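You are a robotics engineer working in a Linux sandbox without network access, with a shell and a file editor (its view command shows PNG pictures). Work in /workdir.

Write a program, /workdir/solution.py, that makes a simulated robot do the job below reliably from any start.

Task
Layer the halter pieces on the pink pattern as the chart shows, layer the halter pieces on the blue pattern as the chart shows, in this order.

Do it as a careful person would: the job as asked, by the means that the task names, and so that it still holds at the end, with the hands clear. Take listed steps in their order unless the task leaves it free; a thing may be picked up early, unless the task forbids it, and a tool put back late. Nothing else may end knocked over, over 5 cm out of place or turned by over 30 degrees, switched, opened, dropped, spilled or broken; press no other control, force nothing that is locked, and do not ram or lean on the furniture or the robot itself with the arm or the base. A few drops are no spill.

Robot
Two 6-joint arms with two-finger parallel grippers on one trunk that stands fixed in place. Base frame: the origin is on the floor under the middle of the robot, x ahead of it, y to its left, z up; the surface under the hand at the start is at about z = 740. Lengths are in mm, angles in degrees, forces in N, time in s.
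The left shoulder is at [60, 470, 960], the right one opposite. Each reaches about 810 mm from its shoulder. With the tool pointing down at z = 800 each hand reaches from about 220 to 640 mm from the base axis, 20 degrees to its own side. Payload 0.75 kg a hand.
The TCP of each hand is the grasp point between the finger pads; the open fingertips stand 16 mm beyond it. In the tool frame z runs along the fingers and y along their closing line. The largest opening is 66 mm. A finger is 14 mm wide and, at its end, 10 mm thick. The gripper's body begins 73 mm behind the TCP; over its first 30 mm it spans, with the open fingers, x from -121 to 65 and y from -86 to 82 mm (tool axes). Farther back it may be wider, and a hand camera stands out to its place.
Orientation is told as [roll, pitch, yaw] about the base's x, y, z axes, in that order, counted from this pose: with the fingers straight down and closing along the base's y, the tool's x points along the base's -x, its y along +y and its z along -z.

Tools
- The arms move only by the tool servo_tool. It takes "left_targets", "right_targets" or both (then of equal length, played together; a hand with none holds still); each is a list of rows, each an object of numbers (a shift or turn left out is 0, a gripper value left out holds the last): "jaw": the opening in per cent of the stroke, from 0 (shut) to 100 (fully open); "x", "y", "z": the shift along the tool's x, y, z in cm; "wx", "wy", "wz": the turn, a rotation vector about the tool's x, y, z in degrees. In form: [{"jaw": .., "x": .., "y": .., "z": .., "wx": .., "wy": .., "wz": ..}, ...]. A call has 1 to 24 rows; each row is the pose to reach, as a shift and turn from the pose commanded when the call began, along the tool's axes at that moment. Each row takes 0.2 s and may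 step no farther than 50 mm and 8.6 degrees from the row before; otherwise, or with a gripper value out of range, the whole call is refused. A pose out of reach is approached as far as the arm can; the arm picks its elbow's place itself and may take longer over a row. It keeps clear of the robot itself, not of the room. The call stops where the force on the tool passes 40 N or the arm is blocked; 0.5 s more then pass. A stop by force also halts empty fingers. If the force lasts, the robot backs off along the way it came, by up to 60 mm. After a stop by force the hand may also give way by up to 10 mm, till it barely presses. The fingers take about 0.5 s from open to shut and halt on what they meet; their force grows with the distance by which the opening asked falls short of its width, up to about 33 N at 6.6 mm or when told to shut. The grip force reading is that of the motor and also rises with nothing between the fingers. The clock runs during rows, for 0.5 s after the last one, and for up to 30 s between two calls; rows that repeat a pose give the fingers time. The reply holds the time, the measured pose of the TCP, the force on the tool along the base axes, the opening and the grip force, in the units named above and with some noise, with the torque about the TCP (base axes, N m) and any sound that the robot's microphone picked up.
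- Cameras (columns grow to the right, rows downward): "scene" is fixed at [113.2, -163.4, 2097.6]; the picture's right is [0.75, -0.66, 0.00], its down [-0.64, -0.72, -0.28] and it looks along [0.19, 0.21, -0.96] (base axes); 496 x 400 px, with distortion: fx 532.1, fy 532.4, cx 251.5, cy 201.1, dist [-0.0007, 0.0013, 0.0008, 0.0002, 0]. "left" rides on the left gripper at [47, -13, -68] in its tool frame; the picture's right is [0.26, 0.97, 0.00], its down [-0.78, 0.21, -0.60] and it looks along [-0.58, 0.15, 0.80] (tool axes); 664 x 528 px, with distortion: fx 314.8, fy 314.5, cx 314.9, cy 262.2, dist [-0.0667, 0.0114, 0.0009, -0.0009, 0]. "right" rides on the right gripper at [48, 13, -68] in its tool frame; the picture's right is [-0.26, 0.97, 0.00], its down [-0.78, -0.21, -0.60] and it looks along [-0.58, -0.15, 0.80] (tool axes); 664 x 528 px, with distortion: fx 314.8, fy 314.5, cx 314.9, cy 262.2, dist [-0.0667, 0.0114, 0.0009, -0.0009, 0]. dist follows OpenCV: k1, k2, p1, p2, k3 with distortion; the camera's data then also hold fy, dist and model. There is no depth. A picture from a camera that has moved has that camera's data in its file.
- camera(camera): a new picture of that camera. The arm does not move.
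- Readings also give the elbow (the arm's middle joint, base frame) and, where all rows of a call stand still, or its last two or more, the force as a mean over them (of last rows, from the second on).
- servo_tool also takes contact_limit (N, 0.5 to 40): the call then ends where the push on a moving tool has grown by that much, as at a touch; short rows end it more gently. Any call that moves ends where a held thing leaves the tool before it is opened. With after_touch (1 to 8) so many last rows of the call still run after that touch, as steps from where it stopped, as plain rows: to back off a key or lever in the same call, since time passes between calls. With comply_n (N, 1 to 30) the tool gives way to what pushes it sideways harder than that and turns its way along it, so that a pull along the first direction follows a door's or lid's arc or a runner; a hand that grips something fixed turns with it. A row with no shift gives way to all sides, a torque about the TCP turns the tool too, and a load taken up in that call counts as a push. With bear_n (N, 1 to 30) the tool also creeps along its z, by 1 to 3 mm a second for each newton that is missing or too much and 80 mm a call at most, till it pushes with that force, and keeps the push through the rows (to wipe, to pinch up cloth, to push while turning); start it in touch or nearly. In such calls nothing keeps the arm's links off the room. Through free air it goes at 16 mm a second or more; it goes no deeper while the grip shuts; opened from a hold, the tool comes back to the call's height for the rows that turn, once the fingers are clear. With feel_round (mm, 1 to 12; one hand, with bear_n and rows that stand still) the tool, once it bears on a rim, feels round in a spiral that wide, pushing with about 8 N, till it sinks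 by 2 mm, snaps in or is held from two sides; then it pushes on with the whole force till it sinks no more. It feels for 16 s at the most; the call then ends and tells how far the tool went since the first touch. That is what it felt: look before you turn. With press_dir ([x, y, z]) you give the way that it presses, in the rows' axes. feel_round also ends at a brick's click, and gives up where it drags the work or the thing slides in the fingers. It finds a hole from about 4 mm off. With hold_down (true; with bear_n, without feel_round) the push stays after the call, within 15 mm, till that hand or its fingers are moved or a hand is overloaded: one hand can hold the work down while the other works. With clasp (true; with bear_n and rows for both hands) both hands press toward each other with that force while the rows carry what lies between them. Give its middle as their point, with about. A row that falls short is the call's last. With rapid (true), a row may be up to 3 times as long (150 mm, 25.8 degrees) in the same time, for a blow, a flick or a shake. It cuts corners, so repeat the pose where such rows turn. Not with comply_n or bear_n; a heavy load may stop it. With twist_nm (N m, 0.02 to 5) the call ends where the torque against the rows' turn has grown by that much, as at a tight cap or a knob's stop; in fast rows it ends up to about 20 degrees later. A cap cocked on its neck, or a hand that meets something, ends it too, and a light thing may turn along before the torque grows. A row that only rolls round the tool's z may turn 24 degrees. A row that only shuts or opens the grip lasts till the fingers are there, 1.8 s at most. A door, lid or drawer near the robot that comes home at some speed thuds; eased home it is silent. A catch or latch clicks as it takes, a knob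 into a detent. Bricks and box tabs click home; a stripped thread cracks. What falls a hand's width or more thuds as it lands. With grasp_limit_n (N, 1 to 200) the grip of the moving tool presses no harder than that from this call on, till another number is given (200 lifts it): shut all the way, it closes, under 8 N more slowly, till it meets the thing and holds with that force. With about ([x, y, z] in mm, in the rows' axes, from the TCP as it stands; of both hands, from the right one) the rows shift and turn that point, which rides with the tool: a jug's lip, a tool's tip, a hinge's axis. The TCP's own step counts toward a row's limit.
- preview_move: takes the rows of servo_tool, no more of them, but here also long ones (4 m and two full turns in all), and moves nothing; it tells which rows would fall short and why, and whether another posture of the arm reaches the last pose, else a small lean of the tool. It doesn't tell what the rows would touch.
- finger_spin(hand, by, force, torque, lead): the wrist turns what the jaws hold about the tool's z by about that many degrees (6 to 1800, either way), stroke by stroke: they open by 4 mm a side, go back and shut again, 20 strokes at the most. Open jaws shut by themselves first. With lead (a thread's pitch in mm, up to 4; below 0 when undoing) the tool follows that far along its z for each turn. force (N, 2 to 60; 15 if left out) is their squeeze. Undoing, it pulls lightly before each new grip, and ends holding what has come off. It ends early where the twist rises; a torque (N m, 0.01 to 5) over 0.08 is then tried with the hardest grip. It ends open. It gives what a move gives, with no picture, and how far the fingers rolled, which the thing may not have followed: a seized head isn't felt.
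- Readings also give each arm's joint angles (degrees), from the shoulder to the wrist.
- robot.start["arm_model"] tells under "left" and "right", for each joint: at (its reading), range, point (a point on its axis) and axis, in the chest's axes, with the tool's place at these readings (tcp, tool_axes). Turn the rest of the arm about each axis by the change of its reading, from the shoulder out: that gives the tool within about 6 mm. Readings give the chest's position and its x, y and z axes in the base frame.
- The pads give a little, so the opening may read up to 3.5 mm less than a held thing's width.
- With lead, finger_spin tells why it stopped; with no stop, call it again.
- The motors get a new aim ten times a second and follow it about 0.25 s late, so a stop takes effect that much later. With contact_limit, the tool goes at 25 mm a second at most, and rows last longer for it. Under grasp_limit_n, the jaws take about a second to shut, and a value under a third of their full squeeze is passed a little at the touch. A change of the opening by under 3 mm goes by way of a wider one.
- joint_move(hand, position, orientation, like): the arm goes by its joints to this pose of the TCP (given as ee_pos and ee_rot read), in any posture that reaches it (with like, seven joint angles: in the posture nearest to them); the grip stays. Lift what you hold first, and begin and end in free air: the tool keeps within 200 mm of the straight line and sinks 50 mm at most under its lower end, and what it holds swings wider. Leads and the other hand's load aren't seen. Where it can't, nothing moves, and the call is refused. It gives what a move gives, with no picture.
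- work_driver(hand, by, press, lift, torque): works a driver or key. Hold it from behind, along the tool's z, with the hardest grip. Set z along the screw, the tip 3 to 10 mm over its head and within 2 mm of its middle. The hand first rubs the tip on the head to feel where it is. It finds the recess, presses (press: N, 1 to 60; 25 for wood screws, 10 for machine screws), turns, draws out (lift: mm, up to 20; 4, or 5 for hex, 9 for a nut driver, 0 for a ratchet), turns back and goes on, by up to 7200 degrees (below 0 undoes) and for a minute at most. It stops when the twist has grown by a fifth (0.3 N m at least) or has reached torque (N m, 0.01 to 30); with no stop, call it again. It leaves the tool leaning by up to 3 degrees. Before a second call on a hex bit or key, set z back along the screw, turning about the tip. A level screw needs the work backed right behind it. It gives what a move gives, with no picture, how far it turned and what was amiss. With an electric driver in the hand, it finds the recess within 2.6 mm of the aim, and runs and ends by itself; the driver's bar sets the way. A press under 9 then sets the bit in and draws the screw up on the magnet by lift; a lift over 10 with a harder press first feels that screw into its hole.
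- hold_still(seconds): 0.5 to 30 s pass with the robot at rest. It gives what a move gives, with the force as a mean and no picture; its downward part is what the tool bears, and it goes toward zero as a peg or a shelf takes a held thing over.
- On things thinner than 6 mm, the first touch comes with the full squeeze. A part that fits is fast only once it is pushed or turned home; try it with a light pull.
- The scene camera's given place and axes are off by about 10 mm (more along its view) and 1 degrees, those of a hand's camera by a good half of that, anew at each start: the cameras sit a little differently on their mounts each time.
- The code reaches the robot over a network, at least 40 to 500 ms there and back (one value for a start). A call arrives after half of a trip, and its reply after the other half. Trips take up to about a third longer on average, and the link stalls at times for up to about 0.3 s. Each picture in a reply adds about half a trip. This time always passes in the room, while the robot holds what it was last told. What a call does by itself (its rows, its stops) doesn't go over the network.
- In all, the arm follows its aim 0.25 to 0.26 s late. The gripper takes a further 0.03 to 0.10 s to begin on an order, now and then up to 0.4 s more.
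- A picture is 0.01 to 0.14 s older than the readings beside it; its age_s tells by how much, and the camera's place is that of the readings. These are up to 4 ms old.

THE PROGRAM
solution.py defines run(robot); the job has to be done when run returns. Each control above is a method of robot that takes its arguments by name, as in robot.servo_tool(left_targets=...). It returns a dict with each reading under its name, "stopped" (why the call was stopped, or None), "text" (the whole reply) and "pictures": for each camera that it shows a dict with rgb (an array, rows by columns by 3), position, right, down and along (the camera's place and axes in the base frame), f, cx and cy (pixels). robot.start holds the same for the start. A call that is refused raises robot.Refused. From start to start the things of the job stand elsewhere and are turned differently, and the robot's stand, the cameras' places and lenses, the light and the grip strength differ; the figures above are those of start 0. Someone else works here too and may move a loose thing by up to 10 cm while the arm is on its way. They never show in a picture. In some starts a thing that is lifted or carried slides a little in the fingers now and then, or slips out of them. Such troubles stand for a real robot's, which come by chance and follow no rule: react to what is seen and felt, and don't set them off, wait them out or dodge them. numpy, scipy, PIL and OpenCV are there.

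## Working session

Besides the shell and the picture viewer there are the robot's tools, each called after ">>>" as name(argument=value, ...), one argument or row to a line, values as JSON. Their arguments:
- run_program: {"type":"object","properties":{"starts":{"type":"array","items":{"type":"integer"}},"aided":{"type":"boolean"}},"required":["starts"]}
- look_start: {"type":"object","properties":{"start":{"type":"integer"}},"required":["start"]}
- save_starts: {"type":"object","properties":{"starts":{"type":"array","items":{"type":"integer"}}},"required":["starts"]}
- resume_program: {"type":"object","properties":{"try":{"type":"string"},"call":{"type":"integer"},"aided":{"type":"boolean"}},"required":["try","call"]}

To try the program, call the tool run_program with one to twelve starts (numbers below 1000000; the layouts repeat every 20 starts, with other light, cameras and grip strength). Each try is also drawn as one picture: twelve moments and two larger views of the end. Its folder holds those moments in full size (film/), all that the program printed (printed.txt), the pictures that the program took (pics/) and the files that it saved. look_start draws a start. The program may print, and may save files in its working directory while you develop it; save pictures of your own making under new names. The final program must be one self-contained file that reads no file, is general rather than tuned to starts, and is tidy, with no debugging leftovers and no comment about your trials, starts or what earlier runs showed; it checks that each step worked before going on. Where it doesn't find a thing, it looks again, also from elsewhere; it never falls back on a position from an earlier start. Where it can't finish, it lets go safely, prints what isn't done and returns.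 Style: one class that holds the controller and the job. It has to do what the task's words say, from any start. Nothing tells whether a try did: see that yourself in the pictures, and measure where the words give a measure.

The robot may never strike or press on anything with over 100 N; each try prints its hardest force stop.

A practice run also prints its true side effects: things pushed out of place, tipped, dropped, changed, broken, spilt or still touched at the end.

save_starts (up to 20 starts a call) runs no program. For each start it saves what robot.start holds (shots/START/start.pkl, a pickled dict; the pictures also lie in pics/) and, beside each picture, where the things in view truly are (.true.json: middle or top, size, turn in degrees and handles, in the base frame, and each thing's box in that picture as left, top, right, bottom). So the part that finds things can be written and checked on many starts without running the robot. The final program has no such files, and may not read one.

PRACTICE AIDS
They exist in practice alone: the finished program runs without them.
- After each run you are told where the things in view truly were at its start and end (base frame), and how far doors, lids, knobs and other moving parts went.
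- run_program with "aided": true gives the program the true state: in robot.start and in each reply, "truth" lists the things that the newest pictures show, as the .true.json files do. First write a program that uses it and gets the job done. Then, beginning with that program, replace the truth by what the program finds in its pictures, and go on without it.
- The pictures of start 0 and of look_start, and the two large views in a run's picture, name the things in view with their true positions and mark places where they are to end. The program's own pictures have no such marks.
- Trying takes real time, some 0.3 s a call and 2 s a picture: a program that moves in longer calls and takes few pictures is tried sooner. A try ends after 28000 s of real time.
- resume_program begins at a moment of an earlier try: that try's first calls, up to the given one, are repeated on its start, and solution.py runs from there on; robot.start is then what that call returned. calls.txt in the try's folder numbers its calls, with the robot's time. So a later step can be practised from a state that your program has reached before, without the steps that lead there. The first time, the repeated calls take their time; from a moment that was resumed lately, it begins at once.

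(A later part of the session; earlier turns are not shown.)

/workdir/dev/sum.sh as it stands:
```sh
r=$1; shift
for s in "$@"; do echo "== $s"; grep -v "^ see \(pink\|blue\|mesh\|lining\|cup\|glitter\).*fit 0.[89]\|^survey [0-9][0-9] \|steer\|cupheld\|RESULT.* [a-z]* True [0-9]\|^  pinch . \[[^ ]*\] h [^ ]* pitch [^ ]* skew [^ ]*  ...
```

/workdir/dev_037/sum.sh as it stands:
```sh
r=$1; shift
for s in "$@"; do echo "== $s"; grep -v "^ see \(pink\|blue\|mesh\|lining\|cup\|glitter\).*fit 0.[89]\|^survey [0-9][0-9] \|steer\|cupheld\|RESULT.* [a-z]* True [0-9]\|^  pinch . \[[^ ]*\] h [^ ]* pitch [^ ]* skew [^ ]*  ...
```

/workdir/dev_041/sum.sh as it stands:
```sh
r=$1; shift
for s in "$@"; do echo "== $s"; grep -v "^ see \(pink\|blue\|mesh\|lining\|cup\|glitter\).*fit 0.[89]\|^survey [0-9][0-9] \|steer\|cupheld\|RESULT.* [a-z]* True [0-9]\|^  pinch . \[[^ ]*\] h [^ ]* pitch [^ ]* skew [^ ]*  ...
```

>>> run_program(
  starts=[60,61,62,63,67,68,70,72,73,75,76,79],
)

```text
start 60: the program ran to its end; ended at 777 s after 478 calls; force stops 6, the hardest at 40 N; side effects: none; picture: runs/041_start60/film.png
truly, at the start (base frame, mm): gold piece middle [380.0, 466.0, 750.0]; gold piece middle [555.0, 120.0, 750.0]; mesh piece middle [521.0, 293.0, 750.0]; mesh piece middle [344.0, -226.0, 750.0]; lining piece middle [345.0, 120.0, 750.0]; lining piece middle [521.0, -53.0, 750.0]; triangle cup middle [526.0, 466.0, 763.0]; triangle cup middle [526.0, -226.0, 763.0]; pink pattern middle [362.0, 293.0, 751.0], turned -90.0 degrees; blue pattern middle [362.0, -53.0, 751.0], turned -90.0 degrees; green work board middle [450.0, 120.0, 744.0], turned -90.0 degrees; chart middle [787.0, -50.0, 873.0], turned -99.0 degrees
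truly, at the end (base frame, mm): gold piece middle [347.0, 297.0, 754.0]; gold piece middle [345.0, -49.0, 754.0]; mesh piece middle [346.0, 295.0, 757.0]; mesh piece middle [348.0, -53.0, 756.0]; lining piece middle [341.0, 293.0, 759.0]; lining piece middle [348.0, -53.0, 757.0]; triangle cup middle [345.0, 292.0, 775.0]; triangle cup middle [346.0, -53.0, 771.0]; pink pattern middle [362.0, 293.0, 751.0], turned -90.0 degrees; blue pattern middle [362.0, -53.0, 751.0], turned -90.0 degrees; skirt on a hanger middle [598.0, -625.0, 1092.0], turned -178.0 degrees; green work board middle [450.0, 120.0, 744.0], turned -90.0 degrees; blouse on a hanger middle [594.0, -703.0, 1118.0], turned 178.0 degrees
The pink pattern is layered.
The blue pattern is layered.

start 61: the program ran to its end; ended at 848 s after 466 calls; force stops 5, the hardest at 40 N; side effects: none; picture: runs/041_start61/film.png
truly, at the start (base frame, mm): gold piece middle [330.0, 316.0, 750.0]; gold piece middle [505.0, -30.0, 750.0]; mesh piece middle [471.0, 143.0, 750.0]; mesh piece middle [294.0, -376.0, 750.0]; lining piece middle [295.0, -30.0, 750.0]; lining piece middle [470.0, -203.0, 750.0]; triangle cup middle [476.0, 316.0, 763.0]; triangle cup middle [476.0, -376.0, 763.0]; pink pattern middle [312.0, 143.0, 751.0], turned -90.0 degrees; blue pattern middle [312.0, -203.0, 751.0], turned -90.0 degrees; green work board middle [400.0, -30.0, 744.0], turned -90.0 degrees; black thumb nut middle [715.0, -230.0, 1175.0], turned -90.0 degrees; empty bobbin middle [715.0, 150.0, 1175.0], turned -90.0 degrees; brass thumb nut middle [715.0, 205.0, 1175.0], turned -90.0 degrees; chart middle [754.0, -207.0, 873.0], turned -85.0 degrees
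truly, at the end (base frame, mm): gold piece middle [237.0, 433.0, 750.0]; gold piece middle [294.0, 144.0, 754.0]; mesh piece middle [295.0, 144.0, 756.0]; mesh piece middle [295.0, -376.0, 750.0]; lining piece middle [297.0, 143.0, 757.0]; lining piece middle [471.0, -203.0, 750.0]; triangle cup middle [296.0, 141.0, 771.0]; triangle cup middle [476.0, -376.0, 763.0]; pink pattern middle [312.0, 143.0, 751.0], turned -90.0 degrees; blue pattern middle [312.0, -203.0, 751.0], turned -90.0 degrees; skirt on a hanger middle [548.0, -775.0, 1092.0], turned -178.0 degrees
Stopped: no loose gold piece is to be seen.
The pink pattern is layered.
Not done on the blue pattern: gold, mesh, lining, cup.

start 62: the program ran to its end; ended at 828 s after 465 calls; force stops 7, the hardest at 40 N; side effects: ht gold is still touched; picture: runs/041_start62/film.png
truly, at the start (base frame, mm): gold piece middle [330.0, 466.0, 750.0]; gold piece middle [505.0, 120.0, 750.0]; mesh piece middle [471.0, 293.0, 750.0]; mesh piece middle [294.0, -226.0, 750.0]; lining piece middle [295.0, 120.0, 750.0]; lining piece middle [471.0, -53.0, 750.0]; triangle cup middle [476.0, 466.0, 763.0]; triangle cup middle [476.0, -226.0, 763.0]; pink pattern middle [312.0, 293.0, 751.0], turned -90.0 degrees; blue pattern middle [312.0, -53.0, 751.0], turned -90.0 degrees; green work board middle [400.0, 120.0, 744.0], turned -90.0 degrees; chart middle [729.0, -34.0, 873.0], turned -85.0 degrees
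truly, at the end (base frame, mm): gold piece middle [343.0, 467.0, 901.0]; gold piece middle [506.0, 120.0, 750.0]; mesh piece middle [471.0, 293.0, 750.0]; mesh piece middle [295.0, -226.0, 750.0]; lining piece middle [295.0, 120.0, 750.0]; lining piece middle [471.0, -53.0, 750.0]; triangle cup middle [476.0, 466.0, 763.0]; triangle cup middle [476.0, -226.0, 763.0]; pink pattern middle [312.0, 293.0, 751.0], turned -90.0 degrees; blue pattern middle [312.0, -53.0, 751.0], turned -90.0 degrees; skirt on a hanger middle [548.0, -625.0, 1092.0], turned -178.0 degrees; green work board middle [400.0, 120.0, 744.0], turned -90.0 degrees; blouse on a hanger middle [544.0, -703.0, 1118.0], turned 178.0 degrees
Stopped: the gold piece is not where it was.
Not done on the pink pattern: gold, mesh, lining, cup.
Not done on the blue pattern: gold, mesh, lining, cup.

start 63: the program ran to its end; ended at 995 s after 577 calls; force stops 11, the hardest at 41 N; side effects: none; picture: runs/041_start63/film.png
truly, at the start (base frame, mm): gold piece middle [330.0, 316.0, 750.0]; gold piece middle [505.0, -30.0, 750.0]; mesh piece middle [471.0, 143.0, 750.0]; mesh piece middle [294.0, -376.0, 750.0]; lining piece middle [295.0, -30.0, 750.0]; lining piece middle [470.0, -203.0, 750.0]; triangle cup middle [476.0, 316.0, 763.0]; triangle cup middle [476.0, -376.0, 763.0]; pink pattern middle [312.0, 143.0, 751.0], turned -90.0 degrees; blue pattern middle [312.0, -203.0, 751.0], turned -90.0 degrees; green work board middle [400.0, -30.0, 744.0], turned -90.0 degrees; chart middle [716.0, -222.0, 873.0], turned -88.0 degrees
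truly, at the end (base frame, mm): gold piece middle [293.0, 142.0, 754.0]; gold piece middle [292.0, -202.0, 754.0]; mesh piece middle [297.0, 145.0, 756.0]; mesh piece middle [296.0, -202.0, 756.0]; lining piece middle [293.0, 133.0, 757.0]; lining piece middle [296.0, -203.0, 757.0]; triangle cup middle [297.0, 141.0, 772.0]; triangle cup middle [295.0, -204.0, 771.0]; pink pattern middle [312.0, 142.0, 751.0], turned -90.0 degrees; blue pattern middle [312.0, -203.0, 751.0], turned -90.0 degrees; skirt on a hanger middle [548.0, -775.0, 1092.0], turned -178.0 degrees; chart middle [716.0, -222.0, 873.0], turned -88.0 degrees
The pink pattern is layered.
The blue pattern is layered.

start 67: the program ran to its end; ended at 692 s after 390 calls; force stops 4, the hardest at 40 N; side effects: none; picture: runs/041_start67/film.png
truly, at the start (base frame, mm): gold piece middle [329.0, 466.0, 750.0]; gold piece middle [505.0, 120.0, 750.0]; mesh piece middle [471.0, 293.0, 750.0]; mesh piece middle [295.0, -226.0, 750.0]; lining piece middle [295.0, 120.0, 750.0]; lining piece middle [471.0, -53.0, 750.0]; triangle cup middle [476.0, 466.0, 763.0]; triangle cup middle [476.0, -226.0, 763.0]; pink pattern middle [312.0, 293.0, 751.0], turned -90.0 degrees; blue pattern middle [312.0, -53.0, 751.0], turned -90.0 degrees; green work board middle [400.0, 120.0, 744.0], turned -90.0 degrees; black thumb nut middle [715.0, -80.0, 1175.0], turned -90.0 degrees
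truly, at the end (base frame, mm): gold piece middle [298.0, 293.0, 754.0]; gold piece middle [298.0, -56.0, 754.0]; mesh piece middle [296.0, 292.0, 756.0]; mesh piece middle [295.0, -53.0, 756.0]; lining piece middle [293.0, 293.0, 757.0]; lining piece middle [295.0, -53.0, 757.0]; triangle cup middle [295.0, 292.0, 771.0]; triangle cup middle [297.0, -51.0, 771.0]; pink pattern middle [312.0, 293.0, 751.0], turned -90.0 degrees; blue pattern middle [312.0, -53.0, 751.0], turned -90.0 degrees; skirt on a hanger middle [548.0, -625.0, 1092.0], turned -178.0 degrees; green work board middle [400.0, 120.0, 744.0], turned -90.0 degrees; blouse on a hanger middle [544.0, -702.0, 1118.0], turned 178.0 degrees
The pink pattern is layered.
The blue pattern is layered.

start 68: the program ran to its end; ended at 815 s after 485 calls; force stops 5, the hardest at 40 N; side effects: none; picture: runs/041_start68/film.png
truly, at the start (base frame, mm): gold piece middle [329.0, 316.0, 750.0]; gold piece middle [505.0, -30.0, 750.0]; mesh piece middle [471.0, 143.0, 750.0]; mesh piece middle [295.0, -376.0, 750.0]; lining piece middle [295.0, -30.0, 750.0]; lining piece middle [471.0, -203.0, 750.0]; triangle cup middle [476.0, 316.0, 763.0]; triangle cup middle [476.0, -376.0, 763.0]; pink pattern middle [312.0, 143.0, 751.0], turned -90.0 degrees; blue pattern middle [312.0, -203.0, 751.0], turned -90.0 degrees; green work board middle [400.0, -30.0, 744.0], turned -90.0 degrees; chart middle [729.0, -130.0, 873.0], turned -99.0 degrees; empty bobbin middle [715.0, 150.0, 1175.0], turned -90.0 degrees; brass thumb nut middle [715.0, 205.0, 1175.0], turned -90.0 degrees
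truly, at the end (base frame, mm): gold piece middle [296.0, 145.0, 754.0]; gold piece middle [298.0, -201.0, 754.0]; mesh piece middle [294.0, 145.0, 756.0]; mesh piece middle [295.0, -202.0, 756.0]; lining piece middle [296.0, 146.0, 757.0]; lining piece middle [295.0, -203.0, 757.0]; triangle cup middle [294.0, 143.0, 771.0]; triangle cup middle [297.0, -202.0, 771.0]; pink pattern middle [312.0, 143.0, 751.0], turned -90.0 degrees; blue pattern middle [312.0, -203.0, 751.0], turned -90.0 degrees; skirt on a hanger middle [548.0, -775.0, 1092.0], turned -178.0 degrees
The pink pattern is layered.
The blue pattern is layered.

start 70: the program ran to its end; ended at 1020 s after 553 calls; force stops 5, the hardest at 40 N; side effects: none; picture: runs/041_start70/film.png
truly, at the start (base frame, mm): gold piece middle [330.0, 316.0, 750.0]; gold piece middle [505.0, -30.0, 750.0]; mesh piece middle [471.0, 143.0, 750.0]; mesh piece middle [294.0, -376.0, 750.0]; lining piece middle [295.0, -30.0, 750.0]; lining piece middle [470.0, -203.0, 750.0]; triangle cup middle [476.0, 316.0, 763.0]; triangle cup middle [476.0, -376.0, 763.0]; pink pattern middle [312.0, 143.0, 751.0], turned -90.0 degrees; blue pattern middle [312.0, -203.0, 751.0], turned -90.0 degrees; green work board middle [400.0, -30.0, 744.0], turned -90.0 degrees; black thumb nut middle [715.0, -230.0, 1175.0], turned -90.0 degrees; black thumb nut middle [715.0, -290.0, 1175.0], turned -90.0 degrees
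truly, at the end (base frame, mm): gold piece middle [295.0, 139.0, 754.0]; gold piece middle [292.0, -206.0, 754.0]; mesh piece middle [298.0, 145.0, 756.0]; mesh piece middle [295.0, -202.0, 756.0]; lining piece middle [294.0, 142.0, 759.0]; lining piece middle [295.0, -202.0, 757.0]; triangle cup middle [298.0, 139.0, 774.0]; triangle cup middle [297.0, -202.0, 771.0]; pink pattern middle [312.0, 143.0, 751.0], turned -90.0 degrees; blue pattern middle [312.0, -203.0, 751.0], turned -90.0 degrees; skirt on a hanger middle [548.0, -775.0, 1092.0], turned -178.0 degrees; black thumb nut middle [715.0, -290.0, 1175.0], turned -90.0 degrees
The pink pattern is layered.
The blue pattern is layered.

start 72: the program ran to its end; ended at 853 s after 431 calls; force stops 7, the hardest at 48 N; side effects: none; picture: runs/041_start72/film.png
truly, at the start (base frame, mm): gold piece middle [330.0, 416.0, 750.0]; gold piece middle [505.0, 70.0, 750.0]; mesh piece middle [471.0, 243.0, 750.0]; mesh piece middle [294.0, -276.0, 750.0]; lining piece middle [295.0, 70.0, 750.0]; lining piece middle [471.0, -103.0, 750.0]; triangle cup middle [476.0, 416.0, 763.0]; triangle cup middle [476.0, -276.0, 763.0]; pink pattern middle [312.0, 243.0, 751.0], turned -90.0 degrees; blue pattern middle [312.0, -103.0, 751.0], turned -90.0 degrees; green work board middle [400.0, 70.0, 744.0], turned -90.0 degrees; black thumb nut middle [715.0, -130.0, 1175.0], turned -90.0 degrees; chart middle [744.0, -36.0, 873.0], turned -89.0 degrees; black thumb nut middle [715.0, -190.0, 1175.0], turned -90.0 degrees; winder bed middle [760.0, 70.0, 1200.0], turned -90.0 degrees
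truly, at the end (base frame, mm): gold piece middle [295.0, -102.0, 754.0]; mesh piece middle [295.0, 243.0, 755.0]; mesh piece middle [297.0, -100.0, 756.0]; lining piece middle [293.0, 242.0, 757.0]; lining piece middle [296.0, -104.0, 757.0]; triangle cup middle [297.0, 243.0, 771.0]; triangle cup middle [296.0, -104.0, 771.0]; pink pattern middle [312.0, 243.0, 751.0], turned -90.0 degrees; blue pattern middle [312.0, -103.0, 751.0], turned -90.0 degrees; skirt on a hanger middle [548.0, -675.0, 1092.0], turned -178.0 degrees; green work board middle [400.0, 70.0, 744.0], turned -90.0 degrees; blouse on a hanger middle [544.0, -753.0, 1118.0], turned 178.0 degrees
The pink pattern is layered.
The blue pattern is layered.

start 73: the program ran to its end; ended at 718 s after 388 calls; force stops 5, the hardest at 40 N; side effects: none; picture: runs/041_start73/film.png
truly, at the start (base frame, mm): gold piece middle [330.0, 316.0, 750.0]; gold piece middle [505.0, -30.0, 750.0]; mesh piece middle [471.0, 143.0, 750.0]; mesh piece middle [294.0, -376.0, 750.0]; lining piece middle [295.0, -30.0, 750.0]; lining piece middle [470.0, -203.0, 750.0]; triangle cup middle [476.0, 316.0, 763.0]; triangle cup middle [476.0, -376.0, 763.0]; pink pattern middle [312.0, 143.0, 751.0], turned -90.0 degrees; blue pattern middle [312.0, -203.0, 751.0], turned -90.0 degrees; green work board middle [400.0, -30.0, 744.0], turned -90.0 degrees; chart middle [734.0, -148.0, 873.0], turned -99.0 degrees
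truly, at the end (base frame, mm): gold piece middle [298.0, 145.0, 754.0]; gold piece middle [296.0, -201.0, 754.0]; mesh piece middle [295.0, -202.0, 756.0]; lining piece middle [295.0, 146.0, 757.0]; lining piece middle [294.0, -205.0, 757.0]; triangle cup middle [296.0, 140.0, 771.0]; triangle cup middle [299.0, -200.0, 771.0]; pink pattern middle [312.0, 143.0, 751.0], turned -90.0 degrees; blue pattern middle [312.0, -203.0, 751.0], turned -90.0 degrees; skirt on a hanger middle [548.0, -775.0, 1092.0], turned -178.0 degrees
The pink pattern is layered.
The blue pattern is layered.

start 75: the program ran to its end; ended at 1032 s after 580 calls; force stops 6, the hardest at 40 N; side effects: none; picture: runs/041_start75/film.png
truly, at the start (base frame, mm): gold piece middle [380.0, 416.0, 750.0]; gold piece middle [555.0, 70.0, 750.0]; mesh piece middle [521.0, 243.0, 750.0]; mesh piece middle [344.0, -276.0, 750.0]; lining piece middle [345.0, 70.0, 750.0]; lining piece middle [521.0, -103.0, 750.0]; triangle cup middle [526.0, 416.0, 763.0]; triangle cup middle [526.0, -276.0, 763.0]; pink pattern middle [362.0, 243.0, 751.0], turned -90.0 degrees; blue pattern middle [362.0, -103.0, 751.0], turned -90.0 degrees; green work board middle [450.0, 70.0, 744.0], turned -90.0 degrees
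truly, at the end (base frame, mm): gold piece middle [341.0, 243.0, 754.0]; gold piece middle [341.0, -108.0, 754.0]; mesh piece middle [344.0, 246.0, 755.0]; mesh piece middle [344.0, -103.0, 756.0]; lining piece middle [344.0, 245.0, 757.0]; lining piece middle [348.0, -103.0, 757.0]; triangle cup middle [343.0, 241.0, 771.0]; triangle cup middle [345.0, -105.0, 771.0]; pink pattern middle [362.0, 242.0, 751.0], turned -90.0 degrees; blue pattern middle [362.0, -104.0, 751.0], turned -90.0 degrees; skirt on a hanger middle [598.0, -675.0, 1092.0], turned -178.0 degrees; green work board middle [450.0, 70.0, 744.0], turned -90.0 degrees
The pink pattern is layered.
The blue pattern is layered.

start 76: the program ran to its end; ended at 781 s after 428 calls; force stops 4, the hardest at 40 N; side effects: none; picture: runs/041_start76/film.png
truly, at the start (base frame, mm): gold piece middle [280.0, 366.0, 750.0]; gold piece middle [455.0, 20.0, 750.0]; mesh piece middle [421.0, 193.0, 750.0]; mesh piece middle [244.0, -326.0, 750.0]; lining piece middle [245.0, 20.0, 750.0]; lining piece middle [421.0, -153.0, 750.0]; triangle cup middle [426.0, 366.0, 763.0]; triangle cup middle [426.0, -326.0, 763.0]; pink pattern middle [262.0, 193.0, 751.0], turned -90.0 degrees; blue pattern middle [262.0, -153.0, 751.0], turned -90.0 degrees; green work board middle [350.0, 20.0, 744.0], turned -90.0 degrees; chart middle [721.0, -176.0, 873.0], turned -91.0 degrees
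truly, at the end (base frame, mm): gold piece middle [248.0, 191.0, 754.0]; gold piece middle [242.0, -156.0, 754.0]; mesh piece middle [245.0, 190.0, 756.0]; mesh piece middle [246.0, -156.0, 756.0]; lining piece middle [245.0, 197.0, 757.0]; lining piece middle [245.0, -158.0, 757.0]; triangle cup middle [245.0, 193.0, 771.0]; triangle cup middle [245.0, -151.0, 771.0]; pink pattern middle [262.0, 193.0, 751.0], turned -90.0 degrees; blue pattern middle [262.0, -153.0, 751.0], turned -90.0 degrees; skirt on a hanger middle [498.0, -725.0, 1092.0], turned -178.0 degrees
The pink pattern is layered.
The blue pattern is layered.

start 79: the program ran to its end; ended at 691 s after 394 calls; force stops 5, the hardest at 40 N; side effects: none; picture: runs/041_start79/film.png
truly, at the start (base frame, mm): gold piece middle [280.0, 366.0, 750.0]; gold piece middle [455.0, 20.0, 750.0]; mesh piece middle [421.0, 193.0, 750.0]; mesh piece middle [244.0, -326.0, 750.0]; lining piece middle [245.0, 20.0, 750.0]; lining piece middle [421.0, -153.0, 750.0]; triangle cup middle [426.0, 366.0, 763.0]; triangle cup middle [426.0, -326.0, 763.0]; pink pattern middle [262.0, 193.0, 751.0], turned -90.0 degrees; blue pattern middle [262.0, -153.0, 751.0], turned -90.0 degrees; green work board middle [350.0, 20.0, 744.0], turned -90.0 degrees; black thumb nut middle [665.0, -180.0, 1175.0], turned -90.0 degrees; empty bobbin middle [665.0, 200.0, 1175.0], turned -90.0 degrees; brass thumb nut middle [665.0, 255.0, 1175.0], turned -90.0 degrees; tension spring middle [665.0, 310.0, 1177.0], turned -90.0 degrees; winder bed middle [710.0, 20.0, 1200.0], turned -90.0 degrees
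truly, at the end (base frame, mm): gold piece middle [248.0, 193.0, 754.0]; gold piece middle [244.0, -153.0, 754.0]; mesh piece middle [244.0, 197.0, 755.0]; mesh piece middle [246.0, -154.0, 755.0]; lining piece middle [244.0, 192.0, 757.0]; lining piece middle [242.0, -155.0, 757.0]; triangle cup middle [244.0, 192.0, 771.0]; triangle cup middle [247.0, -151.0, 771.0]; pink pattern middle [262.0, 193.0, 751.0], turned -90.0 degrees; blue pattern middle [262.0, -153.0, 751.0], turned -90.0 degrees; skirt on a hanger middle [498.0, -725.0, 1092.0], turned -178.0 degrees; spool cap middle [665.0, 365.0, 1175.0], turned -90.0 degrees; tension spring middle [665.0, 310.0, 1177.0], turned -90.0 degrees; brass thumb nut middle [665.0, 255.0, 1175.0], turned -90.0 degrees; felt pad middle [728.0, 365.0, 1179.0], turned -90.0 degrees; empty bobbin middle [665.0, 200.0, 1175.0], turned -90.0 degrees
The pink pattern is layered.
The blue pattern is layered.
```

```bash
cd /workdir; ls runs | tail -30; sh dev/sum.sh 041 61 62 2>&1 | cut -c1-220 | head -150
```

```text
037_start50
037_start52
037_start55
037_start56
037_start59
039_start42
040_start0
040_start1
040_start12
040_start15
040_start16
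040_start19
040_start2
040_start22
040_start3
040_start4
040_start5
040_start7
041_start60
041_start61
041_start62
041_start63
041_start67
041_start68
041_start70
041_start72
041_start73
041_start75
041_start76
041_start79
== 61
 see pink l [308.7 141.2] 0.1 fit 0.73 t64 pic 2
 tow flip l 0 facing -1 bend 48.0
 there [ 0.3 -7.4] f 0.79 1.00
 there [-5.9 -9.1] f 0.55 0.90
 nopinch -0.0/2.0 +0.2/2.1 48.4
TROUBLE GiveUp: the gold piece has moved
survey 164 [15, 14] [array([0., 0.]), array([0., 0.])] gold2 mesh2 lini2 cup2 pink1 blue1
 s -5, 9|0, 0|-5, 9 [0.7, 0.98, 0.42]
 see glitter l [330.3 298.6] -65.9 fit 0.61 t164 pic 10
 tow flip l 0 facing -1 bend -48.0
 there [-1.1 0.4] f 0.77 1.00
 s 1, 3|7, -3|1, -1 [0.85, 0.43, 0.65]
 see plain l [343.4 287.6] -44.6 fit 0.48 t212 pic 13
 tow shift l 0 facing 1 bend 12.0
 there [-0.2 0.8] f 0.74 0.97
 s 0, -1|-12, 11|0, -1 [0.99, 0.48, 0.63]
 see plain l [339.8 286.8] -155.3 fit 0.61 t263 pic 16
 tow shift l 0 facing -1 bend -84.0
 s 15, -20|-1, 4|-4, 3 [0.33, 0.86, 0.73]
 see plain l [270.5 383.6] 119.5 fit 0.26 t313 pic 19
 UNROLL 0
 SHORT row 13 (row 13: the arm would meet the robot's body; short by 12.0 mm and 0.0 degrees)
 STOP left 334 the pose is out of reach [239.7 433.3 758.1]
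 SHORT row 1 (row 1: the arm would meet the robot's body; short by 18.0 mm and 1.0 degrees)
 STOP left 335 the pose is out of reach [239.5 433.4 758.1]
TROUBLE GiveUp: the left hand was stopped: the pose is out of reach
survey 377 [28, 19] [array([0., 0.]), array([0., 0.])] gold1 mesh2 lini2 cup2 pink1 blue1
survey 419 [33, 24] [array([0., 0.]), array([0., 0.])] gold1 mesh2 lini2 cup2 pink1 blue1
survey 462 [38, 29] [array([0., 0.]), array([0., 0.])] gold1 mesh2 lini2 cup2 pink1 blue1
 tow flip r 0 facing -1 bend 36.0
 see plain r [510.1 -41.7] 34.5 fit 0.97 t507 pic 26
 tow home r 1 facing 1 bend -34.5
LIES pink plain -3, 0|2, -1|-2, 3 0.68 0.91 ptp 0.5 pic 29
LIES pink mesh 1, 3|0, 3|0, 0 0.80 0.91 ptp 1.2 pic 38
LIES pink lining 4, -1|0, 3|-1, 0 0.76 0.85 ptp 1.1 pic 49
RESULT pink cup True [ 0.1 -1.2] 0.1 f 0.96 t761
survey 800 [49, 40] [array([0., 0.]), array([0., 0.])] gold0 mesh1 lini1 cup1 pink0 blue1
survey 843 [54, 45] [array([0., 0.]), array([0., 0.])] gold0 mesh1 lini1 cup1 pink0 blue1
== 62
 tow flip l 0 facing -1 bend 48.0
 there [ 4.5 -3.8] f 0.89 1.00
 there [9.3 1.9] f 0.86 1.00
 nopinch -2.3/2.2 -0.7/2.1 +1.9/2.0 30.0
TROUBLE GiveUp: the fingers got no firm hold of the gold piece
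survey 209 [15, 13] [array([0., 0.]), array([0., 0.])] gold2 mesh3 lini2 cup2 pink1 blue1
 tow flip l -1 facing -1 bend -12.0
 s 8, -4|0, 0|-2, 1 [0.95, 0.92, 0.86]
 see plain l [271.2 437.6] 103.9 fit 0.64 t265 pic 13
 tow home l -1 facing 1 bend -103.9
 nopinch -2.5/0.7 29.6
TROUBLE GiveUp: the fingers got no firm hold of the gold piece
survey 358 [24, 17] [array([0., 0.]), array([0., 0.])] gold2 mesh3 lini2 cup2 pink1 blue1
 s 7, -4|-1, 1|-2, 1 [0.94, 0.85, 0.78]
 see plain l [272.9 438.3] 105.3 fit 0.60 t358 pic 17
 tow shift l 0 facing 1 bend -24.0
 s -1, -6|0, -1|0, 0 [0.95, 0.98, 0.9]
 see plain l [302. 506.3] 73.8 fit 0.69 t418 pic 20
 tow home l -1 facing 1 bend -73.8
LIES pink plain 1, -10|10, 0|-1, 3 0.74 0.91 ptp 0.7 pic 23
 stroke [-41.2 49.7] [-9.6 0.2]
LIES pink plain 3, 110|28, 51|43, 53 0.25 0.51 ptp 14.3 pic 24
RESULT pink gold False 508
TROUBLE GiveUp: the gold piece is not where it was
survey 571 [39, 21] [array([0., 0.]), array([0., 0.])] gold4 mesh3 lini3 cup2 pink1 blue1
TROUBLE GiveUp: the gold piece is not where it was
survey 635 [48, 25] [array([0., 0.]), array([0., 0.])] gold4 mesh3 lini3 cup2 pink1 blue1
TROUBLE GiveUp: the gold piece is not where it was
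survey 697 [57, 29] [array([0., 0.]), array([0., 0.])] gold4 mesh3 lini3 cup2 pink1 blue1
TROUBLE GiveUp: the gold piece is not where it was
survey 760 [66, 33] [array([0., 0.]), array([0., 0.])] gold4 mesh3 lini2 cup2 pink1 blue1
TROUBLE GiveUp: the gold piece is not where it was
survey 822 [75, 37] [array([0., 0.]), array([0., 0.])] gold4 mesh3 lini2 cup2 pink1 blue1
```

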